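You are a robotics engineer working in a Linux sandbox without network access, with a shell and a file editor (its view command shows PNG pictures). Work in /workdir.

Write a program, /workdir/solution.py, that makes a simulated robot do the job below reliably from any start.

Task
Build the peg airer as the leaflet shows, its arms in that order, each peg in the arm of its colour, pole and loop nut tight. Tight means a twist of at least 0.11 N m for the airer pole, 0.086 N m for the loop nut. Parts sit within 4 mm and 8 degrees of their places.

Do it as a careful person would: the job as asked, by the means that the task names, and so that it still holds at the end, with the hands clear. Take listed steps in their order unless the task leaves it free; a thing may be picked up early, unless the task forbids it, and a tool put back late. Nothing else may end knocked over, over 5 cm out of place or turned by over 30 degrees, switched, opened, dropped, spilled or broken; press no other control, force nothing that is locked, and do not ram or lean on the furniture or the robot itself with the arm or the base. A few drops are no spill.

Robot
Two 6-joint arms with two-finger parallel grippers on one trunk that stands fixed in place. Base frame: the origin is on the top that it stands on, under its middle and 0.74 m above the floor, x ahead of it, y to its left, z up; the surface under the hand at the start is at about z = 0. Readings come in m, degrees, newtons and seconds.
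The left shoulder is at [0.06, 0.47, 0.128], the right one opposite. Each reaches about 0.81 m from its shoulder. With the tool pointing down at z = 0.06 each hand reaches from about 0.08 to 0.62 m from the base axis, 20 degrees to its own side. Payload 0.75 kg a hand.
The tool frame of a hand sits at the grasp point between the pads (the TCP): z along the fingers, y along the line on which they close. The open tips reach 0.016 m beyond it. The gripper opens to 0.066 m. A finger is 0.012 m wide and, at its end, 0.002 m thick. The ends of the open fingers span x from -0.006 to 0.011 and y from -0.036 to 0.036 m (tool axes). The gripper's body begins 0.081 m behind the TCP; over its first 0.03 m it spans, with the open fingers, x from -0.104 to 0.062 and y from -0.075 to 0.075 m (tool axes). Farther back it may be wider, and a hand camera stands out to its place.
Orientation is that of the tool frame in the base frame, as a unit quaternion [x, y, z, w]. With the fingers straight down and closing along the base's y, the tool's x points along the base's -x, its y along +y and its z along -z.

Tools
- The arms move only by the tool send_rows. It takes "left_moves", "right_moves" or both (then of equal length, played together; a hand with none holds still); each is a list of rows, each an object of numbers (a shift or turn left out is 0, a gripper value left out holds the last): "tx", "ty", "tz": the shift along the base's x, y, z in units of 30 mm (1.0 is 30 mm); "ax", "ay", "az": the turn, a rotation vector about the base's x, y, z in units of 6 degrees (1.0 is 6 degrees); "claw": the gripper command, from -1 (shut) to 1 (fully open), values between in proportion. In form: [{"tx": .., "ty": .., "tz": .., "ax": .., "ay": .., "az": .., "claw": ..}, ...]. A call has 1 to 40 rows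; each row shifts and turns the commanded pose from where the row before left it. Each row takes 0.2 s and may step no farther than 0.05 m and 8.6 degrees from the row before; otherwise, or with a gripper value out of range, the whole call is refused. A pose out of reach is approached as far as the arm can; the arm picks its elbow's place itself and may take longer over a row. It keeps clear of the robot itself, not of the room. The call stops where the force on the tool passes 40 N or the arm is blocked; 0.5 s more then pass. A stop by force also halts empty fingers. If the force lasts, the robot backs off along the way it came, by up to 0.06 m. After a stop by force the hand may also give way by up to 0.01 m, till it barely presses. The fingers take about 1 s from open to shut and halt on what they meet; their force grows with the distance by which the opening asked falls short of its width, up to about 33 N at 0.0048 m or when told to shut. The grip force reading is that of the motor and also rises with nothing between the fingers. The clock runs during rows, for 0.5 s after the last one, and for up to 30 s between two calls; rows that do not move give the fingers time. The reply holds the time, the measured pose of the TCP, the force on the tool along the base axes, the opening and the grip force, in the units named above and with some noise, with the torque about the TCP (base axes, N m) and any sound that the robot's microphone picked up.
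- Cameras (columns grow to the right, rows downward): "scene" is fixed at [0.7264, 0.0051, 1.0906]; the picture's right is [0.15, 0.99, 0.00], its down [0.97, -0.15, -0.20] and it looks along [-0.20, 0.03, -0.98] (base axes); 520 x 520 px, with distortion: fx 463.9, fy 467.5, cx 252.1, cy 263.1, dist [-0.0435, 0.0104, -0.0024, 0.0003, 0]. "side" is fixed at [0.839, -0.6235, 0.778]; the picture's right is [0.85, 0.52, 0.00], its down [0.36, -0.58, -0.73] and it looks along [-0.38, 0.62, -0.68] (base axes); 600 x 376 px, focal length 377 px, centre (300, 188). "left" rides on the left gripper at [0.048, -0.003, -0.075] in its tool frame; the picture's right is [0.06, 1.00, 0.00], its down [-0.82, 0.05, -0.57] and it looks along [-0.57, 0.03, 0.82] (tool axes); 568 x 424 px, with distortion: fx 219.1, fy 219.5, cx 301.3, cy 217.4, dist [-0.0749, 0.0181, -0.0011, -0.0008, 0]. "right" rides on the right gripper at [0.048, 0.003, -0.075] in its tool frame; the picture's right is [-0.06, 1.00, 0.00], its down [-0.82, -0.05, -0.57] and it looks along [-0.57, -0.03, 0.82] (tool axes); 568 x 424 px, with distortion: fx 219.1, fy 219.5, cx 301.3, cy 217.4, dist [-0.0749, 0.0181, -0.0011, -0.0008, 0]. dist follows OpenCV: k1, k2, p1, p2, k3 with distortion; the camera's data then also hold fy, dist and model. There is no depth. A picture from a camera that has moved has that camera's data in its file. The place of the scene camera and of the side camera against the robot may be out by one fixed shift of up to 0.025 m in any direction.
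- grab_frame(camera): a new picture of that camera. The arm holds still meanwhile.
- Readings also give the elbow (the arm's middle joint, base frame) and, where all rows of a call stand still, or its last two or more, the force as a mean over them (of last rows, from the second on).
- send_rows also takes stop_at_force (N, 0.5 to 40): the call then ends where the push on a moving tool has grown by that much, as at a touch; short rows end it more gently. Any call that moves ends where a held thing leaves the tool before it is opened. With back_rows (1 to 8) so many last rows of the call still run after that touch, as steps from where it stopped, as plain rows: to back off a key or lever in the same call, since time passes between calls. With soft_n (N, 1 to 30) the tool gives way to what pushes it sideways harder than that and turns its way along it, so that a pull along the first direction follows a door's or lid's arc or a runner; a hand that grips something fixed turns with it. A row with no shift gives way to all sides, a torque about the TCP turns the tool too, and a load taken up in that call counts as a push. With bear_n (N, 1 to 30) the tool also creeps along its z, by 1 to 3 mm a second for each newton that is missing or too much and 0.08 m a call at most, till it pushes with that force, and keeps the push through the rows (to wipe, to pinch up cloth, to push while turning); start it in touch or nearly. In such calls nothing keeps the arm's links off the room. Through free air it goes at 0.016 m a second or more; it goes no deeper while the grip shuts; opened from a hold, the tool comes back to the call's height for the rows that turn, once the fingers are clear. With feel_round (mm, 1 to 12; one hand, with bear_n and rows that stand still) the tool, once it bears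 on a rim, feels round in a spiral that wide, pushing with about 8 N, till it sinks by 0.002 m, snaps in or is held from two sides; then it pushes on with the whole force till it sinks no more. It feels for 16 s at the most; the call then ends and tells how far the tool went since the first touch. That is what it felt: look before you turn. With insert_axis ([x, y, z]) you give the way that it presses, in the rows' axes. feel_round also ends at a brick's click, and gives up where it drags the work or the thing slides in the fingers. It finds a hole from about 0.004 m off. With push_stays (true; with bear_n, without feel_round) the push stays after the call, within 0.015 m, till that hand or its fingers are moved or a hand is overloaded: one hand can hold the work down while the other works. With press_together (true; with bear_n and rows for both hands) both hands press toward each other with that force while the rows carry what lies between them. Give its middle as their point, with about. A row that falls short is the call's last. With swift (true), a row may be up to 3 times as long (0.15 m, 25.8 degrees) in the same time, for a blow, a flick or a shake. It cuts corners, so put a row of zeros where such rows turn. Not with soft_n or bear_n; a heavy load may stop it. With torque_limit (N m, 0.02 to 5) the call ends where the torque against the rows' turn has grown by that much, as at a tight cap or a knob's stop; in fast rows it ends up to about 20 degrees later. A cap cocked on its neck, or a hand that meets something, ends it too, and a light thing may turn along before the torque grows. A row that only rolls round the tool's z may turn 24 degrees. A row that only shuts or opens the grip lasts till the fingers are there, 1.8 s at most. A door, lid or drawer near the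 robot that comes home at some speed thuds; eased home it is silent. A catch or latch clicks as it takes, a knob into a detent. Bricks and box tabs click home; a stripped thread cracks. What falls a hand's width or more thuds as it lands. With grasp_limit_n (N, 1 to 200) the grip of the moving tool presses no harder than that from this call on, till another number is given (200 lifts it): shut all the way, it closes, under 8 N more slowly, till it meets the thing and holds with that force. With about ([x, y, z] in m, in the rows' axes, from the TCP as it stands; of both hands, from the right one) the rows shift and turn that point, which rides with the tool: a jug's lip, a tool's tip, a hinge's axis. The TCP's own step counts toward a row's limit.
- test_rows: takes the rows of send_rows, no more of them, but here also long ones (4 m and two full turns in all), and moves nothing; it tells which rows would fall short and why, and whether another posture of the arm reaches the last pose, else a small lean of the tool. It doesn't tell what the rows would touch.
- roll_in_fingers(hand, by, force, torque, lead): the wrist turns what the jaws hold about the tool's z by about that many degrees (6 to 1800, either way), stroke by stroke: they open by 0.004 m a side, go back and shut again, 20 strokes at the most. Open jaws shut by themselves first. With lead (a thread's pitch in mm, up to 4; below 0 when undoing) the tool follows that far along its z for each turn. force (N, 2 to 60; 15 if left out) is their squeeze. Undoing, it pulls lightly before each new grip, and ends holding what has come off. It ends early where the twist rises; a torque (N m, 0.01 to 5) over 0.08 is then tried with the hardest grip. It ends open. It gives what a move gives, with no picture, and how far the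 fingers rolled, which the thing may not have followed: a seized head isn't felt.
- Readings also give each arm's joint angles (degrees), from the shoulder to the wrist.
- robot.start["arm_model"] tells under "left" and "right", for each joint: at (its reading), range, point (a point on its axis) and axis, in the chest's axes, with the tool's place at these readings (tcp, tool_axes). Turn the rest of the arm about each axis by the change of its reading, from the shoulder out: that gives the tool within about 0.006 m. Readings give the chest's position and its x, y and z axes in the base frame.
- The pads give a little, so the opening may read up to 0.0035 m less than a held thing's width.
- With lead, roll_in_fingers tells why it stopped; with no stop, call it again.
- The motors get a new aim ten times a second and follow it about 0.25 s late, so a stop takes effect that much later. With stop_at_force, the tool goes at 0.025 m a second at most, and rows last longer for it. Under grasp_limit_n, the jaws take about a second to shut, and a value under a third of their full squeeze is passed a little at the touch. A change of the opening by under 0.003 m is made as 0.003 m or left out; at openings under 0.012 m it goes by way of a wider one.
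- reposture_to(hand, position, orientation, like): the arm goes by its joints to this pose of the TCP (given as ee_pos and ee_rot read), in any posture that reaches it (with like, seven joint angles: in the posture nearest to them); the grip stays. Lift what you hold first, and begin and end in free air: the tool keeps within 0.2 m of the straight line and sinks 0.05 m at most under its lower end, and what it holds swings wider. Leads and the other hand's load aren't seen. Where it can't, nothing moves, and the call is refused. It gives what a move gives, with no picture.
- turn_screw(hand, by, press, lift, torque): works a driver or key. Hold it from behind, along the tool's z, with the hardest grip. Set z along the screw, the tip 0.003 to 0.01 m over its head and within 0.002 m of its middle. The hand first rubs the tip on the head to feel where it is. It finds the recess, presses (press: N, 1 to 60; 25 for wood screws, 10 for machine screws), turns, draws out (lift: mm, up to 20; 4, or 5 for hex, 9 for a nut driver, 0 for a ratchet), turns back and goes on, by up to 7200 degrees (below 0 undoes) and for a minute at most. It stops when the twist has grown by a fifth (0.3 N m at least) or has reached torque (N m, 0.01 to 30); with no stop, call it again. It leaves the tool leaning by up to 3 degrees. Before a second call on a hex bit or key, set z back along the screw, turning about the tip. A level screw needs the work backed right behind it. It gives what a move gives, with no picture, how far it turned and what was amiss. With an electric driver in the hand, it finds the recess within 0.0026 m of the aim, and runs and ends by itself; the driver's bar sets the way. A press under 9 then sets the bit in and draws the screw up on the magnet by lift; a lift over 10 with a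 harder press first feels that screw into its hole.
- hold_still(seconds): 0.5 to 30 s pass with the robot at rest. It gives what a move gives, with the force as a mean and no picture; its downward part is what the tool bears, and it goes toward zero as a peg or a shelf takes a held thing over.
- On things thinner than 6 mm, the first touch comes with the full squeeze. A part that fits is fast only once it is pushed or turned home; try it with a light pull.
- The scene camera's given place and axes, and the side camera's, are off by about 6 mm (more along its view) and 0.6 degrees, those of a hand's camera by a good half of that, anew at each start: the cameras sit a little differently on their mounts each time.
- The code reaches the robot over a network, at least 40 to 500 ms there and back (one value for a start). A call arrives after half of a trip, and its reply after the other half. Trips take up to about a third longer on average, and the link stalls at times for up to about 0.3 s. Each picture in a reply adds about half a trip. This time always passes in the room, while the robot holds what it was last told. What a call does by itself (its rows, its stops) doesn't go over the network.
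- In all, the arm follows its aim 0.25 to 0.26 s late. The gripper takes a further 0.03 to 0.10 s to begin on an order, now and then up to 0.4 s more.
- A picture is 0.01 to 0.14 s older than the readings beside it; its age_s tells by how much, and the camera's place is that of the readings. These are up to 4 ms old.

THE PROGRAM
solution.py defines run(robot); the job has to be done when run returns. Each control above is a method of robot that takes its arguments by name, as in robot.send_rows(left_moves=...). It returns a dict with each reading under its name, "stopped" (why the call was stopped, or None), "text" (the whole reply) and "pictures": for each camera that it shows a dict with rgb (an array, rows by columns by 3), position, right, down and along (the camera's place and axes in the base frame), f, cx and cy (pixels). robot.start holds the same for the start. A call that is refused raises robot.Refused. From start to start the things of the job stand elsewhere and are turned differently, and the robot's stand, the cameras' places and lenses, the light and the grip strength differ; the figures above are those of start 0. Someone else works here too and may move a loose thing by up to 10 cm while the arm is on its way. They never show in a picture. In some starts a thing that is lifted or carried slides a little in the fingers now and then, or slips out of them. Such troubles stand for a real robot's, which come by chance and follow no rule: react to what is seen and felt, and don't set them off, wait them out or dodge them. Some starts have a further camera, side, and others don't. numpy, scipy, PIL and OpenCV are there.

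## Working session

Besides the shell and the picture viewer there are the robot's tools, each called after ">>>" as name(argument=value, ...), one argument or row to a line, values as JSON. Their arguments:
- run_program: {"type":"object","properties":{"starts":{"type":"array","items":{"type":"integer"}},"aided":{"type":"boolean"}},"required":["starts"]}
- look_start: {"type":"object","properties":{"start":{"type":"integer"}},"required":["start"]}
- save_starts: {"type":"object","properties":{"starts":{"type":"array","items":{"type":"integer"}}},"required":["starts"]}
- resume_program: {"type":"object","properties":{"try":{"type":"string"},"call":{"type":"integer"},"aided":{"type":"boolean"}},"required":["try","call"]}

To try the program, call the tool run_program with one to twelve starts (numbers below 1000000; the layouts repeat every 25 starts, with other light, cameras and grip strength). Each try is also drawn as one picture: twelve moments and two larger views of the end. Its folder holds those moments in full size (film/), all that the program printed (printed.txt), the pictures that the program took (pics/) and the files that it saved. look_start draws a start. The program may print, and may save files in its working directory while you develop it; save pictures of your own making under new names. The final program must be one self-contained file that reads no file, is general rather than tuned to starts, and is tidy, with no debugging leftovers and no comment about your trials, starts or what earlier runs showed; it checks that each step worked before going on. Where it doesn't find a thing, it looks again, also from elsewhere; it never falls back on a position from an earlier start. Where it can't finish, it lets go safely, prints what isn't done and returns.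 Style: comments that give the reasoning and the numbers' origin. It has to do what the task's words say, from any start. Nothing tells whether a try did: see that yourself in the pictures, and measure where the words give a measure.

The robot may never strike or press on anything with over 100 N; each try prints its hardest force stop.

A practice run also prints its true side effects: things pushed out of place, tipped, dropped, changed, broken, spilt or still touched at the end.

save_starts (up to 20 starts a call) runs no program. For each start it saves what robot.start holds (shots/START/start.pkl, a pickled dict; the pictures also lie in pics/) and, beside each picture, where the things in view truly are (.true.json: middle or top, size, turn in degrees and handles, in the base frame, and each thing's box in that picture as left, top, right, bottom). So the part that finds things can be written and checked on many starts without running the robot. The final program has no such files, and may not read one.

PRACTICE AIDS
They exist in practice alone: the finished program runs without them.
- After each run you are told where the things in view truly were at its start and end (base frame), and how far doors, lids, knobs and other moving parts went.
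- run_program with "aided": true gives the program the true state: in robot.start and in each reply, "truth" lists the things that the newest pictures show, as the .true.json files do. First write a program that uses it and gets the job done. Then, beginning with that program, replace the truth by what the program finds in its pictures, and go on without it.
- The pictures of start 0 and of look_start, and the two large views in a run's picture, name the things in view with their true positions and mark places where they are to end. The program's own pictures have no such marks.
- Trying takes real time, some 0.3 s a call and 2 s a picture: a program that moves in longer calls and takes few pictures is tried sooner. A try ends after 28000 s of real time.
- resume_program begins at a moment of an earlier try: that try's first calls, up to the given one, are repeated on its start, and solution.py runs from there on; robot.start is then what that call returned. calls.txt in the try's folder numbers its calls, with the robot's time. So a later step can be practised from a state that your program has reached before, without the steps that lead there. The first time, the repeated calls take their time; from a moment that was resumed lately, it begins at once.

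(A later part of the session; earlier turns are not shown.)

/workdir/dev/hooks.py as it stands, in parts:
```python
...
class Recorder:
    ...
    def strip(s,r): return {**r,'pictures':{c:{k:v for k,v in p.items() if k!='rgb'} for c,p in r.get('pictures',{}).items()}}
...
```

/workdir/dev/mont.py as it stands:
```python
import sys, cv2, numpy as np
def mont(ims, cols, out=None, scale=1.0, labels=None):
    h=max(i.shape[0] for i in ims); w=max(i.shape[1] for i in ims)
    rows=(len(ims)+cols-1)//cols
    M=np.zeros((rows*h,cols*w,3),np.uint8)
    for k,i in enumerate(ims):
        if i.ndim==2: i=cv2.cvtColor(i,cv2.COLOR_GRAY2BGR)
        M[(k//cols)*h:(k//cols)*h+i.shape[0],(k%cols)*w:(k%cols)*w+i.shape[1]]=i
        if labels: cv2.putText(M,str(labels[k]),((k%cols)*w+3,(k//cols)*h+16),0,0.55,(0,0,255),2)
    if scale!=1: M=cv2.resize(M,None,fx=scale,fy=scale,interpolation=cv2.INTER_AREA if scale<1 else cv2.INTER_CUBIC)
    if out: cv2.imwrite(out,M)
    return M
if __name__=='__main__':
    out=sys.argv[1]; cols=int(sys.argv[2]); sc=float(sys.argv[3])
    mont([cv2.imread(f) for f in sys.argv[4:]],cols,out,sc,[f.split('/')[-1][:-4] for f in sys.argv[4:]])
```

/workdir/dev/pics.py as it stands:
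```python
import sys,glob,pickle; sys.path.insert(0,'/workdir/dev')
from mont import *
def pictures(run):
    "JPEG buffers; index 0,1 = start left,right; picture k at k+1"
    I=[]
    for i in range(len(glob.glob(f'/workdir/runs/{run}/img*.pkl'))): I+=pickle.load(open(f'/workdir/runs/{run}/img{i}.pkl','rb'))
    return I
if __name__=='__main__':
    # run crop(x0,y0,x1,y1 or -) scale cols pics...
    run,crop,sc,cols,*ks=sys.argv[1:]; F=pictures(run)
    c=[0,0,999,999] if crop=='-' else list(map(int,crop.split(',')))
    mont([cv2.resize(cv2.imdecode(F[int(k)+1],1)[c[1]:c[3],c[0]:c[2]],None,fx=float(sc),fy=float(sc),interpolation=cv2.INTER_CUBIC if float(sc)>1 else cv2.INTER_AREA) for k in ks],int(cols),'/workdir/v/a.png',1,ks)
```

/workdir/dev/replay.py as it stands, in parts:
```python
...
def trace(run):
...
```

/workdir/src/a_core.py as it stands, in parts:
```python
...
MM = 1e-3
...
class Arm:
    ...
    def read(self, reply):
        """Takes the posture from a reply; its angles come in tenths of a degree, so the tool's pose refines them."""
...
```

>>> run_program(
  starts=[301,302,303,307,308,309,311,313,319,321,310,320],
)

```text
start 301: the program ran to its end; ended at 1818 s after 1007 calls; force stops 0; side effects: none; picture: runs/043_start301/film.png
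truly, at the start (base frame, m): airer foot middle [0.456, 0.003, 0.016], turned 65.0 degrees; airer hub middle [0.54, 0.257, 0.023], turned 95.0 degrees; red airer arm middle [0.567, -0.337, 0.022], turned 89.0 degrees; red swivel peg middle [0.322, 0.393, 0.038], turned -179.0 degrees; yellow airer arm middle [0.432, -0.335, 0.022], turned 89.0 degrees; yellow swivel peg middle [0.521, 0.186, 0.038], turned 119.0 degrees; green airer arm middle [0.522, -0.336, 0.022], turned 89.0 degrees; green swivel peg middle [0.584, 0.141, 0.038], turned -178.0 degrees; blue airer arm middle [0.387, -0.334, 0.022], turned 89.0 degrees; blue swivel peg middle [0.461, 0.142, 0.038], turned 73.0 degrees; pink airer arm middle [0.477, -0.335, 0.022], turned 89.0 degrees; pink swivel peg middle [0.408, 0.443, 0.038], turned -105.0 degrees; clamp disc middle [0.622, 0.265, 0.01], turned 95.0 degrees; airer pole middle [0.525, 0.386, 0.08], turned 95.0 degrees; loop nut middle [0.611, 0.384, 0.029], turned 95.0 degrees; airer leaflet middle [0.222, 0.049, 0.133], turned 95.0 degrees
truly, at the end (base frame, m): airer foot middle [0.427, 0.091, 0.016], turned 68.0 degrees; airer hub middle [0.427, 0.091, 0.129], turned 140.0 degrees; red airer arm middle [0.51, 0.058, 0.132], turned -22.0 degrees; red swivel peg middle [0.566, 0.036, 0.123], turned -153.0 degrees; yellow airer arm middle [0.485, 0.16, 0.132], turned 49.0 degrees; yellow swivel peg middle [0.524, 0.205, 0.122], turned -42.0 degrees; green airer arm middle [0.379, 0.168, 0.132], turned 122.0 degrees; green swivel peg middle [0.347, 0.218, 0.122], turned 74.0 degrees; blue airer arm middle [0.34, 0.069, 0.132], turned -166.0 degrees; blue swivel peg middle [0.281, 0.054, 0.122], turned -100.0 degrees; pink airer arm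 middle [0.422, 0.002, 0.132], turned -92.0 degrees; pink swivel peg middle [0.42, -0.059, 0.122], turned -91.0 degrees; clamp disc middle [0.427, 0.091, 0.154], turned -93.0 degrees; airer pole middle [0.427, 0.091, 0.096], turned 74.0 degrees; loop nut middle [0.427, 0.091, 0.185], turned 41.0 degrees; airer arm tray middle [0.489, -0.339, 0.012], turned 89.0 degrees
The white pole is screwed down with 0.34 N m.
The white nut is screwed down with 0.28 N m.
[]

start 302: the program ran to its end; ended at 1766 s after 974 calls; force stops 0; side effects: none; picture: runs/043_start302/film.png
truly, at the start (base frame, m): airer foot middle [0.467, 0.001, 0.016], turned 108.0 degrees; airer hub middle [0.498, 0.26, 0.023], turned 90.0 degrees; red airer arm middle [0.577, -0.371, 0.022], turned 77.0 degrees; red swivel peg middle [0.374, 0.303, 0.016], turned -103.0 degrees; yellow airer arm middle [0.445, -0.34, 0.022], turned 77.0 degrees; yellow swivel peg middle [0.41, 0.166, 0.038], turned 164.0 degrees; green airer arm middle [0.533, -0.361, 0.022], turned 77.0 degrees; green swivel peg middle [0.46, 0.188, 0.038], turned 4.0 degrees; blue airer arm middle [0.402, -0.33, 0.022], turned 77.0 degrees; blue swivel peg middle [0.614, 0.152, 0.038], turned -71.0 degrees; pink airer arm middle [0.489, -0.35, 0.022], turned 77.0 degrees; pink swivel peg middle [0.367, 0.398, 0.038], turned -115.0 degrees; clamp disc middle [0.58, 0.26, 0.01], turned 90.0 degrees; airer pole middle [0.495, 0.39, 0.08], turned 90.0 degrees; loop nut middle [0.58, 0.38, 0.029], turned 90.0 degrees; airer leaflet middle [0.175, 0.037, 0.133], turned 86.0 degrees
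truly, at the end (base frame, m): airer foot middle [0.39, 0.052, 0.016], turned 107.0 degrees; airer hub middle [0.391, 0.052, 0.129], turned -77.0 degrees; red airer arm middle [0.473, 0.016, 0.132], turned -23.0 degrees; red swivel peg middle [0.528, -0.007, 0.122], turned 43.0 degrees; yellow airer arm middle [0.45, 0.12, 0.132], turned 49.0 degrees; yellow swivel peg middle [0.49, 0.165, 0.122], turned 58.0 degrees; green airer arm middle [0.346, 0.13, 0.132], turned 120.0 degrees; green swivel peg middle [0.316, 0.182, 0.122], turned 112.0 degrees; blue airer arm middle [0.302, 0.033, 0.132], turned -168.0 degrees; blue swivel peg middle [0.243, 0.021, 0.123], turned -130.0 degrees; pink airer arm middle [0.382, -0.038, 0.132], turned -95.0 degrees; pink swivel peg middle [0.376, -0.098, 0.122], turned 176.0 degrees; clamp disc middle [0.391, 0.051, 0.154], turned 119.0 degrees; airer pole middle [0.39, 0.052, 0.096], turned 151.0 degrees; loop nut middle [0.39, 0.052, 0.185], turned 51.0 degrees; airer arm tray middle [0.5, -0.357, 0.012], turned 77.0 degrees
The white pole is screwed down with 0.28 N m.
The white nut is screwed down with 0.29 N m.
[]

start 303: the program ran to its end; ended at 1918 s after 1017 calls; force stops 1, the hardest at 40 N; side effects: none; picture: runs/043_start303/film.png
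truly, at the start (base frame, m): airer foot middle [0.455, -0.002, 0.016], turned 80.0 degrees; airer hub middle [0.519, 0.255, 0.023], turned 89.0 degrees; red airer arm middle [0.585, -0.368, 0.022], turned 76.0 degrees; red swivel peg middle [0.659, 0.366, 0.017], turned -40.0 degrees; yellow airer arm middle [0.454, -0.336, 0.022], turned 76.0 degrees; yellow swivel peg middle [0.485, 0.191, 0.038], turned 2.0 degrees; green airer arm middle [0.541, -0.357, 0.022], turned 76.0 degrees; green swivel peg middle [0.323, 0.408, 0.038], turned 21.0 degrees; blue airer arm middle [0.41, -0.326, 0.022], turned 76.0 degrees; blue swivel peg middle [0.673, 0.201, 0.038], turned -80.0 degrees; pink airer arm middle [0.498, -0.347, 0.022], turned 76.0 degrees; pink swivel peg middle [0.443, 0.146, 0.038], turned -97.0 degrees; clamp disc middle [0.601, 0.254, 0.01], turned 89.0 degrees; airer pole middle [0.519, 0.385, 0.08], turned 89.0 degrees; loop nut middle [0.603, 0.373, 0.029], turned 89.0 degrees; airer leaflet middle [0.19, 0.048, 0.133], turned 89.0 degrees
truly, at the end (base frame, m): airer foot middle [0.402, 0.06, 0.016], turned 80.0 degrees; airer hub middle [0.402, 0.06, 0.129], turned -72.0 degrees; red airer arm middle [0.488, 0.031, 0.132], turned -18.0 degrees; red swivel peg middle [0.545, 0.013, 0.122], turned 13.0 degrees; yellow airer arm middle [0.456, 0.132, 0.132], turned 53.0 degrees; yellow swivel peg middle [0.493, 0.18, 0.122], turned 101.0 degrees; green airer arm middle [0.35, 0.133, 0.132], turned 125.0 degrees; green swivel peg middle [0.315, 0.182, 0.122], turned -10.0 degrees; blue airer arm middle [0.317, 0.032, 0.132], turned -162.0 degrees; blue swivel peg middle [0.259, 0.013, 0.122], turned -159.0 degrees; pink airer arm middle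 [0.402, -0.03, 0.132], turned -90.0 degrees; pink swivel peg middle [0.401, -0.09, 0.122], turned 13.0 degrees; clamp disc middle [0.403, 0.059, 0.154], turned 53.0 degrees; airer pole middle [0.402, 0.06, 0.096], turned 137.0 degrees; loop nut middle [0.402, 0.06, 0.185], turned 35.0 degrees; airer arm tray middle [0.508, -0.353, 0.012], turned 76.0 degrees
The white pole is screwed down with 0.30 N m.
The white nut is screwed down with 0.32 N m.
['TROUBLE the pink arm left the fingers', 'TROUBLE the right arm was stopped']

start 307: the program ran to its end; ended at 1713 s after 932 calls; force stops 0; side effects: none; picture: runs/043_start307/film.png
truly, at the start (base frame, m): airer foot middle [0.493, -0.019, 0.016], turned 97.0 degrees; airer hub middle [0.507, 0.251, 0.023], turned 92.0 degrees; red airer arm middle [0.58, -0.33, 0.022], turned 75.0 degrees; red swivel peg middle [0.43, 0.501, 0.038], turned -171.0 degrees; yellow airer arm middle [0.45, -0.295, 0.022], turned 75.0 degrees; yellow swivel peg middle [0.376, 0.287, 0.038], turned 93.0 degrees; green airer arm middle [0.537, -0.318, 0.022], turned 75.0 degrees; green swivel peg middle [0.415, 0.308, 0.048], turned -74.0 degrees; blue airer arm middle [0.406, -0.284, 0.022], turned 75.0 degrees; blue swivel peg middle [0.377, 0.48, 0.038], turned -25.0 degrees; pink airer arm middle [0.493, -0.307, 0.022], turned 75.0 degrees; pink swivel peg middle [0.499, 0.468, 0.038], turned 110.0 degrees; clamp disc middle [0.59, 0.254, 0.01], turned 92.0 degrees; airer pole middle [0.499, 0.381, 0.08], turned 92.0 degrees; loop nut middle [0.584, 0.374, 0.029], turned 92.0 degrees; airer leaflet middle [0.166, -0.053, 0.133], turned 88.0 degrees
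truly, at the end (base frame, m): airer foot middle [0.385, 0.049, 0.016], turned 101.0 degrees; airer hub middle [0.385, 0.049, 0.129], turned -76.0 degrees; red airer arm middle [0.468, 0.015, 0.132], turned -22.0 degrees; red swivel peg middle [0.524, -0.008, 0.122], turned -110.0 degrees; yellow airer arm middle [0.443, 0.117, 0.132], turned 49.0 degrees; yellow swivel peg middle [0.482, 0.163, 0.122], turned 50.0 degrees; green airer arm middle [0.338, 0.125, 0.132], turned 122.0 degrees; green swivel peg middle [0.307, 0.176, 0.122], turned -97.0 degrees; blue airer arm middle [0.298, 0.028, 0.132], turned -167.0 degrees; blue swivel peg middle [0.239, 0.014, 0.122], turned -167.0 degrees; pink airer arm middle [0.378, -0.041, 0.132], turned -94.0 degrees; pink swivel peg middle [0.374, -0.101, 0.122], turned 164.0 degrees; clamp disc middle [0.385, 0.048, 0.154], turned -87.0 degrees; airer pole middle [0.385, 0.049, 0.096], turned 113.0 degrees; loop nut middle [0.385, 0.049, 0.185], turned 20.0 degrees; airer parts tray middle [0.514, 0.312, 0.037], turned 93.0 degrees
The white pole is screwed down with 0.29 N m.
The white nut is screwed down with 0.34 N m.
[]

start 308: the program ran to its end; ended at 1844 s after 1064 calls; force stops 0; side effects: none; picture: runs/043_start308/film.png
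truly, at the start (base frame, m): airer foot middle [0.483, 0.073, 0.016], turned 101.0 degrees; airer hub middle [0.525, 0.312, 0.023], turned 96.0 degrees; red airer arm middle [0.578, -0.298, 0.022], turned 83.0 degrees; red swivel peg middle [0.316, 0.436, 0.038], turned -58.0 degrees; yellow airer arm middle [0.444, -0.28, 0.022], turned 83.0 degrees; yellow swivel peg middle [0.388, 0.277, 0.038], turned 142.0 degrees; green airer arm middle [0.533, -0.292, 0.022], turned 83.0 degrees; green swivel peg middle [0.336, 0.366, 0.038], turned 108.0 degrees; blue airer arm middle [0.399, -0.274, 0.022], turned 83.0 degrees; blue swivel peg middle [0.625, 0.383, 0.013], turned -77.0 degrees; pink airer arm middle [0.489, -0.286, 0.022], turned 83.0 degrees; pink swivel peg middle [0.516, 0.245, 0.038], turned 14.0 degrees; clamp disc middle [0.607, 0.32, 0.01], turned 96.0 degrees; airer pole middle [0.51, 0.441, 0.08], turned 96.0 degrees; loop nut middle [0.596, 0.439, 0.029], turned 96.0 degrees; airer leaflet middle [0.216, 0.083, 0.133], turned 95.0 degrees
truly, at the end (base frame, m): airer foot middle [0.429, 0.087, 0.016], turned 107.0 degrees; airer hub middle [0.429, 0.087, 0.129], turned -143.0 degrees; red airer arm middle [0.515, 0.062, 0.132], turned -16.0 degrees; red swivel peg middle [0.573, 0.045, 0.122], turned -16.0 degrees; yellow airer arm middle [0.481, 0.161, 0.132], turned 54.0 degrees; yellow swivel peg middle [0.517, 0.209, 0.122], turned -79.0 degrees; green airer arm middle [0.376, 0.161, 0.132], turned 126.0 degrees; green swivel peg middle [0.341, 0.209, 0.122], turned 78.0 degrees; blue airer arm middle [0.343, 0.062, 0.132], turned -164.0 degrees; blue swivel peg middle [0.284, 0.047, 0.145], turned -9.0 degrees; pink airer arm middle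 [0.43, -0.003, 0.132], turned -89.0 degrees; pink swivel peg middle [0.431, -0.063, 0.122], turned 67.0 degrees; clamp disc middle [0.429, 0.087, 0.154], turned 37.0 degrees; airer pole middle [0.429, 0.087, 0.096], turned 141.0 degrees; loop nut middle [0.429, 0.087, 0.185], turned 144.0 degrees; airer parts tray middle [0.531, 0.373, 0.037], turned 96.0 degrees
The white pole is screwed down with 0.29 N m.
The white nut is screwed down with 0.33 N m.
Stopped, because the fingers missed the blue peg.
Not done: the blue peg is not fast.
['TROUBLE the fingers missed the blue peg', 'TROUBLE the fingers missed the blue peg', 'TROUBLE the blue peg is not where it was', 'TROUBLE the blue peg is not where it was']

start 309: the program ran to its end; ended at 1031 s after 572 calls; force stops 0; side effects: none; picture: runs/043_start309/film.png
truly, at the start (base frame, m): airer foot middle [0.445, 0.025, 0.016], turned 120.0 degrees; airer hub middle [0.52, 0.258, 0.023], turned 95.0 degrees; red airer arm middle [0.59, -0.293, 0.022], turned 89.0 degrees; red swivel peg middle [0.487, 0.179, 0.038], turned 48.0 degrees; yellow airer arm middle [0.455, -0.29, 0.022], turned 89.0 degrees; yellow swivel peg middle [0.356, 0.245, 0.038], turned 168.0 degrees; green airer arm middle [0.545, -0.292, 0.022], turned 89.0 degrees; green swivel peg middle [0.451, 0.126, 0.01], turned -45.0 degrees; blue airer arm middle [0.41, -0.289, 0.022], turned 89.0 degrees; blue swivel peg middle [0.657, 0.139, 0.038], turned -165.0 degrees; pink airer arm middle [0.5, -0.291, 0.022], turned 89.0 degrees; pink swivel peg middle [0.349, 0.305, 0.038], turned -88.0 degrees; clamp disc middle [0.602, 0.265, 0.01], turned 95.0 degrees; airer pole middle [0.506, 0.387, 0.08], turned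 95.0 degrees; loop nut middle [0.591, 0.385, 0.029], turned 95.0 degrees; airer leaflet middle [0.194, -0.039, 0.133], turned 88.0 degrees
truly, at the end (base frame, m): airer foot middle [0.414, 0.084, 0.016], turned 111.0 degrees; airer hub middle [0.413, 0.084, 0.129], turned 132.0 degrees; red airer arm middle [0.491, 0.04, 0.13], turned -30.0 degrees; red swivel peg middle [0.417, 0.392, 0.048], turned 77.0 degrees; yellow airer arm middle [0.48, 0.145, 0.13], turned 42.0 degrees; yellow swivel peg middle [0.356, 0.245, 0.038], turned 168.0 degrees; green airer arm middle [0.376, 0.166, 0.13], turned 114.0 degrees; green swivel peg middle [0.311, 0.395, 0.01], turned -176.0 degrees; blue airer arm middle [0.324, 0.074, 0.13], turned -174.0 degrees; blue swivel peg middle [0.657, 0.139, 0.038], turned -165.0 degrees; pink airer arm middle [0.395, -0.004, 0.13], turned -102.0 degrees; pink swivel peg middle [0.349, 0.305, 0.038], turned -88.0 degrees; clamp disc middle [0.414, 0.084, 0.155], turned 42.0 degrees; airer pole middle [0.414, 0.084, 0.096], turned 89.0 degrees; loop nut middle [0.531, 0.101, 0.01], turned 34.0 degrees; airer parts tray middle [0.528, 0.316, 0.037], turned 96.0 degrees
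The white pole is screwed down with 0.40 N m.
Stopped, because the white nut cannot be picked up.
Not done: the white nut is not fitted.
Not done: the red peg is not fitted.
Not done: the yellow peg is not fitted.
Not done: the green peg is not fitted.
Not done: the blue peg is not fitted.
Not done: the pink peg is not fitted.
['TROUBLE the white nut is not in its place', 'TROUBLE the white nut cannot be picked up', 'TROUBLE the white nut cannot be picked up', 'TROUBLE the white nut cannot be picked up']

start 311: the program ran to its end; ended at 1551 s after 938 calls; force stops 0; side effects: none; picture: runs/043_start311/film.png
truly, at the start (base frame, m): airer foot middle [0.467, -0.015, 0.016], turned 80.0 degrees; airer hub middle [0.498, 0.26, 0.023], turned 90.0 degrees; red airer arm middle [0.557, -0.379, 0.022], turned 73.0 degrees; red swivel peg middle [0.376, 0.143, 0.038], turned 118.0 degrees; yellow airer arm middle [0.428, -0.34, 0.022], turned 73.0 degrees; yellow swivel peg middle [0.599, 0.156, 0.038], turned -158.0 degrees; green airer arm middle [0.514, -0.366, 0.022], turned 73.0 degrees; green swivel peg middle [0.683, 0.206, 0.038], turned 10.0 degrees; blue airer arm middle [0.384, -0.327, 0.022], turned 73.0 degrees; blue swivel peg middle [0.603, 0.47, 0.038], turned -52.0 degrees; pink airer arm middle [0.471, -0.353, 0.022], turned 73.0 degrees; pink swivel peg middle [0.667, 0.247, 0.009], turned -112.0 degrees; clamp disc middle [0.58, 0.26, 0.01], turned 90.0 degrees; airer pole middle [0.495, 0.39, 0.08], turned 90.0 degrees; loop nut middle [0.58, 0.38, 0.029], turned 90.0 degrees; airer leaflet middle [0.176, -0.026, 0.133], turned 95.0 degrees
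truly, at the end (base frame, m): airer foot middle [0.382, 0.048, 0.016], turned 90.0 degrees; airer hub middle [0.382, 0.048, 0.129], turned 142.0 degrees; red airer arm middle [0.467, 0.016, 0.132], turned -20.0 degrees; red swivel peg middle [0.523, -0.005, 0.122], turned -117.0 degrees; yellow airer arm middle [0.439, 0.118, 0.132], turned 51.0 degrees; yellow swivel peg middle [0.477, 0.164, 0.122], turned -154.0 degrees; green airer arm middle [0.335, 0.124, 0.132], turned 121.0 degrees; green swivel peg middle [0.304, 0.175, 0.122], turned -49.0 degrees; blue airer arm middle [0.295, 0.025, 0.132], turned -165.0 degrees; blue swivel peg middle [0.237, 0.01, 0.122], turned 179.0 degrees; pink airer arm middle [0.378, -0.042, 0.132], turned -93.0 degrees; pink swivel peg middle [0.375, -0.102, 0.122], turned 169.0 degrees; clamp disc middle [0.382, 0.047, 0.154], turned -174.0 degrees; airer pole middle [0.382, 0.048, 0.096], turned -16.0 degrees; loop nut middle [0.382, 0.048, 0.185], turned -152.0 degrees; airer arm tray middle [0.481, -0.36, 0.012], turned 73.0 degrees
The white pole is screwed down with 0.30 N m.
The white nut is screwed down with 0.29 N m.
[]

start 313: the program ran to its end; ended at 1317 s after 600 calls; force stops 0; side effects: none; picture: runs/043_start313/film.png
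truly, at the start (base frame, m): airer foot middle [0.472, 0.005, 0.016], turned 115.0 degrees; airer hub middle [0.516, 0.253, 0.023], turned 84.0 degrees; red airer arm middle [0.566, -0.306, 0.022], turned 93.0 degrees; red swivel peg middle [0.661, 0.386, 0.017], turned -42.0 degrees; yellow airer arm middle [0.431, -0.312, 0.022], turned 93.0 degrees; yellow swivel peg middle [0.675, 0.277, 0.038], turned 22.0 degrees; green airer arm middle [0.521, -0.308, 0.022], turned 93.0 degrees; green swivel peg middle [0.325, 0.438, 0.038], turned 157.0 degrees; blue airer arm middle [0.386, -0.314, 0.022], turned 93.0 degrees; blue swivel peg middle [0.484, 0.434, 0.017], turned 16.0 degrees; pink airer arm middle [0.476, -0.31, 0.022], turned 93.0 degrees; pink swivel peg middle [0.377, 0.21, 0.038], turned -43.0 degrees; clamp disc middle [0.597, 0.244, 0.01], turned 84.0 degrees; airer pole middle [0.527, 0.383, 0.08], turned 84.0 degrees; loop nut middle [0.61, 0.363, 0.029], turned 84.0 degrees; airer arm tray middle [0.488, -0.313, 0.012], turned 93.0 degrees
truly, at the end (base frame, m): airer foot middle [0.389, 0.056, 0.016], turned 117.0 degrees; airer hub middle [0.389, 0.056, 0.129], turned 143.0 degrees; red airer arm middle [0.474, 0.026, 0.13], turned -19.0 degrees; red swivel peg middle [0.662, 0.384, 0.017], turned -42.0 degrees; yellow airer arm middle [0.443, 0.128, 0.13], turned 53.0 degrees; yellow swivel peg middle [0.676, 0.277, 0.038], turned 22.0 degrees; green airer arm middle [0.338, 0.13, 0.13], turned 125.0 degrees; green swivel peg middle [0.325, 0.438, 0.038], turned 157.0 degrees; blue airer arm middle [0.302, 0.03, 0.13], turned -163.0 degrees; blue swivel peg middle [0.486, 0.431, 0.017], turned 17.0 degrees; pink airer arm middle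 [0.387, -0.034, 0.13], turned -91.0 degrees; pink swivel peg middle [0.442, 0.405, 0.048], turned -61.0 degrees; clamp disc middle [0.389, 0.056, 0.155], turned 51.0 degrees; airer pole middle [0.389, 0.056, 0.096], turned -16.0 degrees; loop nut middle [0.386, -0.174, 0.009], turned 153.0 degrees; airer arm tray middle [0.488, -0.313, 0.012], turned 93.0 degrees
The white pole is screwed down with 0.29 N m.
Stopped, because the white nut cannot be picked up.
Not done: the white nut is not fitted.
Not done: the red peg is not fitted.
Not done: the yellow peg is not fitted.
Not done: the green peg is not fitted.
Not done: the blue peg is not fitted.
Not done: the pink peg is not fitted.
['TROUBLE the white nut is not in its place', 'TROUBLE the white nut cannot be picked up', 'TROUBLE the white nut cannot be picked up', 'TROUBLE the white nut cannot be picked up']

start 319: the program ran to its end; ended at 2038 s after 1135 calls; force stops 1, the hardest at 40 N; side effects: none; picture: runs/043_start319/film.png
truly, at the start (base frame, m): airer foot middle [0.462, 0.025, 0.016], turned 111.0 degrees; airer hub middle [0.498, 0.31, 0.023], turned 90.0 degrees; red airer arm middle [0.577, -0.218, 0.022], turned 91.0 degrees; red swivel peg middle [0.483, 0.198, 0.038], turned 33.0 degrees; yellow airer arm middle [0.442, -0.219, 0.022], turned 91.0 degrees; yellow swivel peg middle [0.658, 0.301, 0.038], turned -16.0 degrees; green airer arm middle [0.532, -0.218, 0.022], turned 91.0 degrees; green swivel peg middle [0.558, 0.507, 0.038], turned 31.0 degrees; blue airer arm middle [0.397, -0.22, 0.022], turned 91.0 degrees; blue swivel peg middle [0.671, 0.24, 0.038], turned -104.0 degrees; pink airer arm middle [0.487, -0.219, 0.022], turned 91.0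 degrees; pink swivel peg middle [0.339, 0.422, 0.038], turned 88.0 degrees; clamp disc middle [0.58, 0.31, 0.01], turned 90.0 degrees; airer pole middle [0.495, 0.44, 0.08], turned 90.0 degrees; loop nut middle [0.58, 0.43, 0.029], turned 90.0 degrees; airer leaflet middle [0.226, 0.059, 0.133], turned 86.0 degrees
truly, at the end (base frame, m): airer foot middle [0.44, 0.11, 0.016], turned 108.0 degrees; airer hub middle [0.439, 0.11, 0.129], turned 139.0 degrees; red airer arm middle [0.522, 0.075, 0.132], turned -23.0 degrees; red swivel peg middle [0.577, 0.051, 0.122], turned 118.0 degrees; yellow airer arm middle [0.498, 0.178, 0.132], turned 49.0 degrees; yellow swivel peg middle [0.538, 0.224, 0.122], turned -3.0 degrees; green airer arm middle [0.393, 0.187, 0.132], turned 121.0 degrees; green swivel peg middle [0.363, 0.238, 0.122], turned -4.0 degrees; blue airer arm middle [0.351, 0.091, 0.132], turned -168.0 degrees; blue swivel peg middle [0.293, 0.078, 0.122], turned -161.0 degrees; pink airer arm middle [0.431, 0.021, 0.132], turned -96.0 degrees; pink swivel peg middle [0.425, -0.039, 0.122], turned 101.0 degrees; clamp disc middle [0.439, 0.11, 0.154], turned 105.0 degrees; airer pole middle [0.44, 0.11, 0.096], turned 77.0 degrees; loop nut middle [0.44, 0.11, 0.185], turned -114.0 degrees; airer parts tray middle [0.513, 0.368, 0.037], turned 91.0 degrees
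The white pole is screwed down with 0.34 N m.
The white nut is screwed down with 0.27 N m.
['TROUBLE the green arm did not go in', 'TROUBLE the green arm cannot be placed as it is held', 'TROUBLE the green arm left the fingers', 'TROUBLE the green arm cannot be picked up']

start 321: the program ran to its end; ended at 1868 s after 1030 calls; force stops 0; side effects: none; picture: runs/043_start321/film.png
truly, at the start (base frame, m): airer foot middle [0.415, -0.037, 0.016], turned 78.0 degrees; airer hub middle [0.459, 0.214, 0.023], turned 89.0 degrees; red airer arm middle [0.526, -0.356, 0.022], turned 84.0 degrees; red swivel peg middle [0.321, 0.334, 0.038], turned -78.0 degrees; yellow airer arm middle [0.392, -0.343, 0.022], turned 84.0 degrees; yellow swivel peg middle [0.446, 0.125, 0.038], turned 16.0 degrees; green airer arm middle [0.482, -0.352, 0.022], turned 84.0 degrees; green swivel peg middle [0.304, 0.101, 0.038], turned 82.0 degrees; blue airer arm middle [0.347, -0.338, 0.022], turned 84.0 degrees; blue swivel peg middle [0.304, 0.39, 0.038], turned 159.0 degrees; pink airer arm middle [0.437, -0.347, 0.022], turned 84.0 degrees; pink swivel peg middle [0.573, 0.282, 0.013], turned -48.0 degrees; clamp disc middle [0.541, 0.213, 0.01], turned 89.0 degrees; airer pole middle [0.459, 0.344, 0.08], turned 89.0 degrees; loop nut middle [0.544, 0.333, 0.029], turned 89.0 degrees; airer leaflet middle [0.167, -0.007, 0.133], turned 91.0 degrees
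truly, at the end (base frame, m): airer foot middle [0.386, 0.047, 0.016], turned 80.0 degrees; airer hub middle [0.386, 0.047, 0.129], turned -81.0 degrees; red airer arm middle [0.467, 0.007, 0.132], turned -27.0 degrees; red swivel peg middle [0.52, -0.02, 0.122], turned -164.0 degrees; yellow airer arm middle [0.449, 0.111, 0.132], turned 46.0 degrees; yellow swivel peg middle [0.491, 0.155, 0.122], turned 37.0 degrees; green airer arm middle [0.345, 0.127, 0.132], turned 117.0 degrees; green swivel peg middle [0.318, 0.181, 0.122], turned -104.0 degrees; blue airer arm middle [0.297, 0.033, 0.132], turned -171.0 degrees; blue swivel peg middle [0.238, 0.023, 0.122], turned 11.0 degrees; pink airer arm middle [0.372, -0.042, 0.132], turned -99.0 degrees; pink swivel peg middle [0.362, -0.101, 0.122], turned 40.0 degrees; clamp disc middle [0.387, 0.047, 0.154], turned -61.0 degrees; airer pole middle [0.386, 0.047, 0.096], turned 154.0 degrees; loop nut middle [0.386, 0.047, 0.185], turned 50.0 degrees; airer arm tray middle [0.448, -0.352, 0.012], turned 84.0 degrees
The white pole is screwed down with 0.28 N m.
The white nut is screwed down with 0.43 N m.
['TROUBLE the slate foot left the fingers']

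start 310: the program ran to its end; ended at 1608 s after 889 calls; force stops 0; side effects: none; picture: runs/043_start310/film.png
truly, at the start (base frame, m): airer foot middle [0.48, 0.041, 0.016], turned 60.0 degrees; airer hub middle [0.52, 0.255, 0.023], turned 93.0 degrees; red airer arm middle [0.585, -0.32, 0.022], turned 80.0 degrees; red swivel peg middle [0.434, 0.443, 0.038], turned 151.0 degrees; yellow airer arm middle [0.453, -0.296, 0.022], turned 80.0 degrees; yellow swivel peg middle [0.65, 0.109, 0.038], turned -102.0 degrees; green airer arm middle [0.541, -0.312, 0.022], turned 80.0 degrees; green swivel peg middle [0.31, 0.427, 0.038], turned 104.0 degrees; blue airer arm middle [0.408, -0.288, 0.022], turned 80.0 degrees; blue swivel peg middle [0.349, 0.311, 0.038], turned -12.0 degrees; pink airer arm middle [0.497, -0.304, 0.022], turned 80.0 degrees; pink swivel peg middle [0.595, 0.2, 0.017], turned -140.0 degrees; clamp disc middle [0.602, 0.26, 0.01], turned 93.0 degrees; airer pole middle [0.509, 0.385, 0.08], turned 93.0 degrees; loop nut middle [0.595, 0.38, 0.029], turned 93.0 degrees; airer parts tray middle [0.528, 0.316, 0.037], turned 93.0 degrees
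truly, at the end (base frame, m): airer foot middle [0.389, 0.052, 0.016], turned 63.0 degrees; airer hub middle [0.389, 0.052, 0.129], turned 140.0 degrees; red airer arm middle [0.472, 0.018, 0.132], turned -22.0 degrees; red swivel peg middle [0.528, -0.005, 0.122], turned -170.0 degrees; yellow airer arm middle [0.448, 0.12, 0.132], turned 49.0 degrees; yellow swivel peg middle [0.487, 0.166, 0.122], turned -125.0 degrees; green airer arm middle [0.342, 0.128, 0.132], turned 121.0 degrees; green swivel peg middle [0.311, 0.18, 0.122], turned 33.0 degrees; blue airer arm middle [0.301, 0.032, 0.132], turned -168.0 degrees; blue swivel peg middle [0.242, 0.019, 0.122], turned -121.0 degrees; pink airer arm middle [0.382, -0.038, 0.132], turned -95.0 degrees; pink swivel peg middle [0.377, -0.098, 0.123], turned 51.0 degrees; clamp disc middle [0.39, 0.052, 0.154], turned -177.0 degrees; airer pole middle [0.389, 0.052, 0.096], turned 108.0 degrees; loop nut middle [0.389, 0.052, 0.185], turned 52.0 degrees; airer parts tray middle [0.528, 0.316, 0.037], turned 94.0 degrees
The white pole is screwed down with 0.30 N m.
The white nut is screwed down with 0.27 N m.
[]

start 320: the program ran to its end; ended at 2155 s after 1083 calls; force stops 0; side effects: none; picture: runs/043_start320/film.png
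truly, at the start (base frame, m): airer foot middle [0.477, -0.079, 0.016], turned 72.0 degrees; airer hub middle [0.498, 0.21, 0.023], turned 90.0 degrees; red airer arm middle [0.582, -0.335, 0.022], turned 85.0 degrees; red swivel peg middle [0.537, 0.119, 0.038], turned 164.0 degrees; yellow airer arm middle [0.448, -0.324, 0.022], turned 85.0 degrees; yellow swivel peg middle [0.617, 0.256, 0.013], turned -174.0 degrees; green airer arm middle [0.537, -0.331, 0.022], turned 85.0 degrees; green swivel peg middle [0.348, 0.345, 0.038], turned 155.0 degrees; blue airer arm middle [0.403, -0.32, 0.022], turned 85.0 degrees; blue swivel peg middle [0.371, 0.41, 0.038], turned 90.0 degrees; pink airer arm middle [0.493, -0.328, 0.022], turned 85.0 degrees; pink swivel peg middle [0.635, 0.413, 0.038], turned -67.0 degrees; clamp disc middle [0.58, 0.21, 0.01], turned 90.0 degrees; airer pole middle [0.495, 0.34, 0.08], turned 90.0 degrees; loop nut middle [0.58, 0.33, 0.029], turned 90.0 degrees; airer leaflet middle [0.187, -0.062, 0.133], turned 90.0 degrees
truly, at the end (base frame, m): airer foot middle [0.408, 0.061, 0.016], turned 78.0 degrees; airer hub middle [0.408, 0.061, 0.129], turned 144.0 degrees; red airer arm middle [0.493, 0.032, 0.132], turned -19.0 degrees; red swivel peg middle [0.55, 0.013, 0.122], turned -162.0 degrees; yellow airer arm middle [0.462, 0.133, 0.132], turned 53.0 degrees; yellow swivel peg middle [0.498, 0.181, 0.122], turned -23.0 degrees; green airer arm middle [0.356, 0.134, 0.132], turned 126.0 degrees; green swivel peg middle [0.321, 0.183, 0.122], turned 91.0 degrees; blue airer arm middle [0.323, 0.034, 0.132], turned -162.0 degrees; blue swivel peg middle [0.266, 0.016, 0.122], turned 24.0 degrees; pink airer arm middle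 [0.409, -0.029, 0.132], turned -90.0 degrees; pink swivel peg middle [0.409, -0.089, 0.122], turned -37.0 degrees; clamp disc middle [0.408, 0.061, 0.154], turned 172.0 degrees; airer pole middle [0.408, 0.061, 0.096], turned -3.0 degrees; loop nut middle [0.408, 0.061, 0.185], turned -153.0 degrees; airer arm tray middle [0.504, -0.332, 0.012], turned 85.0 degrees
The white pole is screwed down with 0.27 N m.
The white nut is screwed down with 0.37 N m.
['TROUBLE the red peg has swung in the fingers', 'TROUBLE the red peg cannot be placed as it is held']
```

```bash
cd /workdir && for s in 309 313; do echo == $s; grep -A22 "mount white nut" runs/043_start$s/log.txt | head -22 | cut -c1-170; done; grep -h -A12 "mount white nut" runs/04[123]*/log.txt | grep "direct\|height\|seat" | cut -d' ' -f4- | cut -c1-130 | paste - - - | sed 's/direct white nut//; s/floor -6.0//' | cut -c1-200
```

```text
== 309
799 c491 p80 mount white nut
799 c491 p80 direct white nut 5.62 -5 (0.008, False) 0 False
809 c493 p81 refit white nut 0.9  47 [ 0.1 -2.2 0.1 -0. -0. 0.1]
813 c496 p81 settle 1 [ 0.49 0.39 -0.29]
814 c497 p81 grip white nut 24.1
822 c501 p82 refit white nut 0.56 [8, 9, 8, 5, 8, 7] 27 [-1.9 -0.2 4.3 0.1 -1. 0. ]
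822 c501 p82 refit slate disc 0.54  30 [ 0.68 -0.68 0.01 0. -0. -0.01]
824 c503 p83 refit white nut 0.51 [12, 8, 7, 2, 7, 7] 32 [-0.05 0.01 -0.2 0.08 0.25 0.02]
824 c503 p83 refit slate disc 0.66  63 [ 1.3 -0.6 0. 0. -0. -0. ]
826 c505 p83 settle 2 [ 0.4 -0.4 1.5]
833 c513 p83 seat 8 [3.4, -1.7, -5.0, -5.1] [[0.5, -0.5, -5.1, 0.0]] floor -6.0
834 c515 p84 refit white nut 0.59 [10, 11, 9, 4, 5, 9] 30 [-1.4 0.2 4.4 0.2 -0.8 -0.1]
834 c515 p84 height [ 0.3 -0.1 2.2] True
835 c516 p84 SOUND thud
839 c520 p85 votes -2 37.0 36.0
839 c520 p85 refit airer 0.71 [166, 121] 321 [ 0.33 -0.65 0. 0. 0. -0.22]
839 c520 p85 refit red arm 0.8 [33, 26, 33] 50 [ 0.04 0.23 -0.31 0.41 0.02 -0.06]
839 c520 p85 refit green arm 0.85  91 [ 0.5 -0.7 -2. -0.9 -0.3 0.1]
839 c520 p85 refit pink arm 0.89  75 [-0.7 0.9 -2. 1.2 0.6 0.3]
839 c520 p85 refit white nut 0.14 [-10, -14, -14, -15, -14, -9] 46 [-0.9 1.7 2.8 -2.5 0.8 89.8]
839 c520 p85 SEARCH white nut
860 c529 p89 refit white nut 0.04  153 [-0. -2.7 1.5 0.2 -0.1 -0.2]
== 313
878 c490 p77 mount white nut
878 c490 p77 direct white nut 10.54 -10 (0.008, False) 3 False
887 c492 p78 refit white nut 0.82  44 [ 1.7 -3. 0. -0. 0. 0.4]
900 c501 p78 settle 7 [-1.3 1.6 -0.9]
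901 c502 p78 grip white nut 25.0
909 c506 p79 refit white nut 0.45 [8, 8, 4, 1, -1, 0] 28 [ 0.09 0.25 -0.53 0.09 0.03 0.01]
909 c506 p79 refit slate disc 0.84  26 [ 0.07 -0.55 0. -0. 0. -0. ]
912 c508 p80 refit white nut 0.62 [4, 10, 4, 2, -1, 1] 30 [-1.6 0.3 4.6 -0. -1.1 0. ]
912 c508 p80 refit slate disc 0.75  59 [ 0.29 -0.61 0.01 -0. 0. -0.01]
916 c511 p80 settle 2 [-0.1 0.8 -1.1]
923 c518 p80 seat 7 [1.3, -3.2, -4.6, -4.7] [[0.7, -1.1, -4.7, 0.0]] floor -6.0
924 c520 p81 refit white nut 0.67 [15, 7, 5, -1, -2, -1] 28 [-0.01 0.09 -0.13 -0.02 0.04 0.03]
924 c520 p81 height [ 1. -1.9 7.3] True
927 c521 p81 SOUND thud
933 c525 p82 votes 0 46.0 46.0
933 c525 p82 refit airer 0.6 [179, 120] 447 [-0.31 -0.32 0. 0. 0. -0.08]
933 c525 p82 refit red arm 0.85  35 [-0.06 -0.16 0.87 0.05 -0.37 0.16]
933 c525 p82 refit yellow arm 0.88  99 [-1.6 -0.9 -1.7 0.3 -0.2 -0.4]
933 c525 p82 refit green arm 0.87  42 [ 0.4 -0.2 -1.1 -0.7 -0.3 0.3]
933 c525 p82 refit blue arm 0.92  95 [ 0.5 0.4 -1.3 0.1 -0.9 0.3]
933 c525 p82 refit pink arm 0.8 [62, 49, 50] 99 [-0.6 1.2 -1.3 -0.1 -0.3 0.6]
933 c525 p82 refit white nut 0.02 [-8, -14, -15, -13, -15, -14] 40 [ 0.06 0.3 -0.02 -0.32 0.05 -0.46]
 5.25 10 (0.008, False) 0 False	direct white nut 9.04 15 (0.008, False) 0 False	direct white nut 7.5 10 (0.008, False) 0 False
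seat 11 [2.5, 1.4, -1.6, -1.7, -7.2, -7.2] [0.2, -0.6, -7.2, 0.0] 	 5.22 10 (0.008, False) 0 False	direct white nut 5.19 10 (0.008, False) 0 False
 7.07 10 (0.008, False) 0 False	seat 8 [3.2, -0.5, -6.3, -6.3] [0.3, -0.1, -6.3, 0.0] 	height [ 0.9 -0.8 5.1] True
 5.52 10 (0.008, False) 0 False	seat 7 [2.6, -1.3, -3.5, -6.3] [-0.9, 0.3, -6.3, 0.0] 	direct white nut 5.57 -5 (0.008, False) 0 False
seat 7 [4.1, -2.5, -4.8, -5.0] [-0.6, 0.1, -5.0, 0.0] 	height [-0.6 -0.1 7.3] True	 5.47 10 (0.008, False) 0 False
seat 8 [4.1, -0.9, -6.4, -6.5] [0.3, -0.3, -6.6, 0.0] 	height [ 0.6 -0.4 6. ] True	 8.34 5 (0.008, False) 0 False
seat 7 [3.5, -2.1, -5.3, -5.4] [0.2, -0.3, -5.4, 0.0] 	height [ 0.2 -0.7 6.3] True	 5.15 10 (0.008, False) 0 False
 5.24 -5 (0.008, False) 0 False	seat 7 [3.9, -2.5, -5.2, -5.2] [[-0.1, -0.2, -5.2, 0.0]] 	height [-0.6 -0.3 6.6] True
 5.34 10 (0.008, False) 0 False	seat 7 [1.5, -1.7, -5.7, -5.9] [[0.0, -0.5, -5.9, 0.0]] 	height [ 0. -1. 6.] True
 5.83 10 (0.008, False) 0 False	direct white nut 6.12 10 (0.008, False) 0 False	seat 10 [0.4, -0.1, -0.5, -1.3, -5.2] [[-0.6, 0.2, -5.4, 0.0]] 
 5.99 10 (0.008, False) 0 False	seat 8 [5.7, -0.3, -6.2, -6.3] [[0.3, 0.2, -6.3, 0.0]] 	height [0.7 0. 6.2] True
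 5.44 10 (0.008, False) 0 False	seat 7 [3.7, -3.4, -6.2, -6.4] [[-0.1, -0.2, -6.4, 0.0]] 	height [-0.4 -0.3 5.2] True
 10.03 -10 (0.008, False) 3 False	seat 7 [1.6, -3.8, -5.3, -5.6] [[-0.2, -0.1, -5.6, 0.0]] 	height [-0.2 -0.9 7.4] True
 5.14 10 (0.008, False) 0 False	direct white nut 5.27 10 (0.008, False) 0 False	direct white nut 5.78 10 (0.008, False) 0 False
 5.76 10 (0.008, False) 0 False	seat 8 [2.9, -1.1, -5.3, -5.6] [[-0.2, -0.0, -5.6, 0.0]] 	direct white nut 5.82 10 (0.008, False) 0 False
seat 9 [4.5, -0.1, -1.3, -5.7, -5.6] [[-0.5, -0.6, -5.6, 0.0]] 	height [-0.7 -0.9 6.9] True	 5.29 10 (0.008, False) 0 False
seat 6 [3.6, -0.0, -3.6] [[0.2, 0.2, -4.7, 0.0]] 	 5.15 10 (0.008, False) 0 False	seat 12 [1.5, 0.3, 0.0, -0.7, -0.9, -4.0] [[-0.2, -0.1, -4.0, 0.0]] floor -6.0
height [-0.4 0.1 7.6] True	 5.62 -5 (0.008, False) 0 False	seat 8 [3.4, -1.7, -5.0, -5.1] [[0.5, -0.5, -5.1, 0.0]] 
height [ 0.3 -0.1 2.2] True	 5.17 10 (0.008, False) 0 False	seat 7 [3.8, -2.5, -5.7, -7.0] [[-0.4, -0.0, -7.0, 0.0]] 
height [-0.2 -0.1 5.3] True	 5.31 10 (0.008, False) 0 False	direct white nut 10.54 -10 (0.008, False) 3 False
seat 7 [1.3, -3.2, -4.6, -4.7] [[0.7, -1.1, -4.7, 0.0]] 	height [ 1. -1.9 7.3] True	 5.0 10 (0.008, False) 0 False
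seat 39 [3.1, 3.0, 3.2, 3.2, -2.3, -2.1, -2.3, -2.0, -2.1, -2.7, -2.6, -2.2, -1.7, -2.8, -2.1, -2.4, -2.9, -1.7, -3.1, -3.1] [[0.3	height [ 0.3 -0.5 8.2] True	 5.15 10 (0.008, False) 0 False
seat 6 [-0.1, -2.8, -5.1] [[0.1, -0.7, -5.1, 0.0]] 	 5.49 10 (0.008, False) 0 False	direct white nut 5.45 -10 (0.008, False) 0 False
```

```bash
cd /workdir && cat > /tmp/t11.py <<'E'
exec(open('/workdir/dev/replay.py').read())
for run,i,j in (('043_start309',505,518),('043_start313',511,523)):
    O=trace(run); print(run)
    for k in range(i,j+1):
        o=O[k]; r=o['r']
        if o['n']=='grab_frame': print(k,'pic'); continue
        print(k,f"{r['clock']:.1f}",len(o['rows']),((o['T']-O[j-2]['T'])[:3,3]/MM).round(1),None if o['aim'] is None else (o['aim']-o['q']).round(1),round(o['w']/MM,1),r['left_ft_force'],r['left_moment'],r['left_grasp_force'],r['text'].split('clock')[0][:100].strip())
    print(O[j-2]['q'].round())
E
python3 /tmp/t11.py; python3 dev/pics.py 043_start309 - 1.0 3 81 84 85; cp v/a.png v/b.png;  python3 dev/pics.py 043_start313 - 1.0 3 78 81 82; python3 -c "
import cv2,numpy as np
cv2.imwrite('/workdir/v/a.png',np.vstack([cv2.imread('/workdir/v/b.png'),cv2.imread('/workdir/v/a.png')]))"
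```

```text
043_start309
505 826.3 2 [-0.7  1.  11.4] [ 0.1 -2.6 -0.2  0.1 -0.   0.1] 24.1 [14.9, -15.4, 5.2] [0.11, 0.01, 0.03] 33.2 
506 827.1 1 [-1.3  1.9  8.3] [ 0.  -0.2 -0.8  0.2  0.2  0.1] 24.1 [4.1, -3.4, 5.5] [0.3, 0.17, 0.03] 33.4 
507 827.9 1 [-1.1  1.9  6. ] [ 0.  -0.  -1.   0.1  0.3  0.1] 24.1 [-11.1, 11.4, -5.3] [-0.3, -0.2, -0.01] 33.2 
508 828.7 1 [-0.9  1.9  3.3] [-0.   0.1 -1.2  0.1  0.3  0. ] 24.1 [-7.1, 8.1, -2.7] [0.14, 0.26, 0.0] 32.9 
509 829.5 1 [-0.5  1.1  0.5] [-0.1  0.1 -1.3  0.2  0.5  0. ] 24.1 [-10.0, 9.3, -4.6] [0.04, -0.06, 0.0] 33.2 
510 830.3 1 [-0.3  0.9  0.1] [-0.   0.2 -1.2  0.1  0.5  0. ] 24.1 [-12.7, 11.2, -5.2] [-0.25, -0.15, 0.0] 33.0 
511 831.0 1 [-0.1  0.7 -0.1] [-0.   0.4 -1.   0.1  0.4  0. ] 24.1 [-0.7, 1.4, 4.6] [0.21, 0.26, -0.05] 33.5 
512 831.9 1 [ 0.3  0.4 -0. ] [-0.   0.6 -0.9  0.   0.5  0. ] 24.1 [-10.5, 11.4, 1.1] [-0.06, -0.03, -0.04] 33.0 
513 832.6 1 [ 0.3  0.3 -0. ] [-0.   0.7 -0.7  0.1  0.4 -0. ] 24.1 [-9.5, 10.9, 2.2] [-0.14, -0.31, 0.01] 33.1 
514 833.6 1 [ 0.3  0.2 -0. ] [-0.  -0.3 -0.7  0.1  0.4  0. ] 24.1 [-6.7, 8.3, -1.6] [-0.11, -0.26, 0.02] 33.3 
515 pic
516 835.1 1 [0. 0. 0.] [-0.  -0.3 -0.7  0.2  0.4  0. ] 48.3 [-8.4, 8.2, -2.8] [-0.12, -0.28, 0.01] 0.0 
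517 836.1 2 [-0.6  0.9  7.1] [-0.  -2.4 -0.6  0.1  0.3 -0. ] 48.3 [15.5, -15.4, 5.7] [0.24, 0.2, -0.02] 0.1 
518 838.3 8 [-0.7  1.  67.8] [ 0.1  0.3 -1.9 -0.   0.7 -0.3] 48.3 [-13.4, 13.3, -8.8] [-0.17, -0.25, 0.02] 0.2 
[ -46.   33.   49.   -3.   95. -158.]
043_start313
511 916.2 2 [-0.8  3.2  8.6] [-0.3 -0.4 -0.6  0.2 -0.1 -0.2] 24.6 [-10.3, 15.6, -7.5] [-0.28, -0.24, -0.03] 33.3 
512 917.2 1 [-0.4  2.6  5.9] [-0.3 -0.4 -0.7  0.2 -0.  -0.2] 24.6 [-10.0, 14.2, -6.3] [0.06, -0.06, -0.01] 33.1 
513 918.2 1 [-0.1  2.   3.8] [-0.3 -0.4 -0.5  0.2 -0.  -0.2] 24.6 [-9.7, 14.1, -6.5] [0.03, -0.06, -0.03] 32.8 
514 919.3 1 [0.1 0.9 1.4] [-0.3 -0.6 -0.2  0.3 -0.1 -0.2] 24.6 [-9.6, 15.1, -6.9] [-0.22, -0.25, -0.05] 32.9 
515 920.3 1 [0.  1.2 1. ] [-0.3 -0.7  0.2  0.3 -0.4 -0.2] 24.6 [0.2, 1.2, 2.9] [0.2, 0.1, 0.02] 32.6 
516 921.3 1 [0.1 0.5 0. ] [-0.3 -0.6  0.3  0.3 -0.2 -0.2] 24.6 [-5.9, 9.4, -1.5] [-0.25, -0.21, -0.06] 33.0 
517 922.3 1 [ 0.3  0.4 -0. ] [-0.2 -0.4  0.6  0.2 -0.2 -0.2] 24.6 [8.0, -10.9, 17.8] [0.32, 0.31, 0.0] 32.9 
518 923.4 1 [ 0.4  0.4 -0. ] [-0.2 -0.1  0.5  0.2  0.  -0.2] 24.6 [8.2, -11.4, 18.3] [0.27, 0.28, 0.02] 33.1 
519 924.4 1 [ 0.3  0.3 -0. ] [-0.2 -1.1  0.5  0.2  0.  -0.2] 24.6 [6.1, -8.1, 8.9] [-0.24, -0.1, -0.05] 32.9 
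520 pic
521 927.4 1 [0. 0. 0.] [-0.2 -1.1  0.5  0.3  0.1 -0.2] 47.7 [1.8, -2.9, 1.2] [0.14, 0.01, 0.0] 0.0 
522 928.6 2 [-1.7  1.8  6.1] [-0.1 -3.2  0.5  0.3 -0.4 -0.2] 47.7 [1.6, 0.1, -5.1] [-0.21, -0.15, -0.08] 0.1 
523 931.1 8 [-1.6 -3.5 66.8] [ 0.1 -0.9  0.5  0.3 -0.4  0.3] 47.7 [-12.1, 16.2, -12.0] [-0.35, -0.18, -0.06] 0.0 
[-55.  30.  54.   8.  87. 137.]
```

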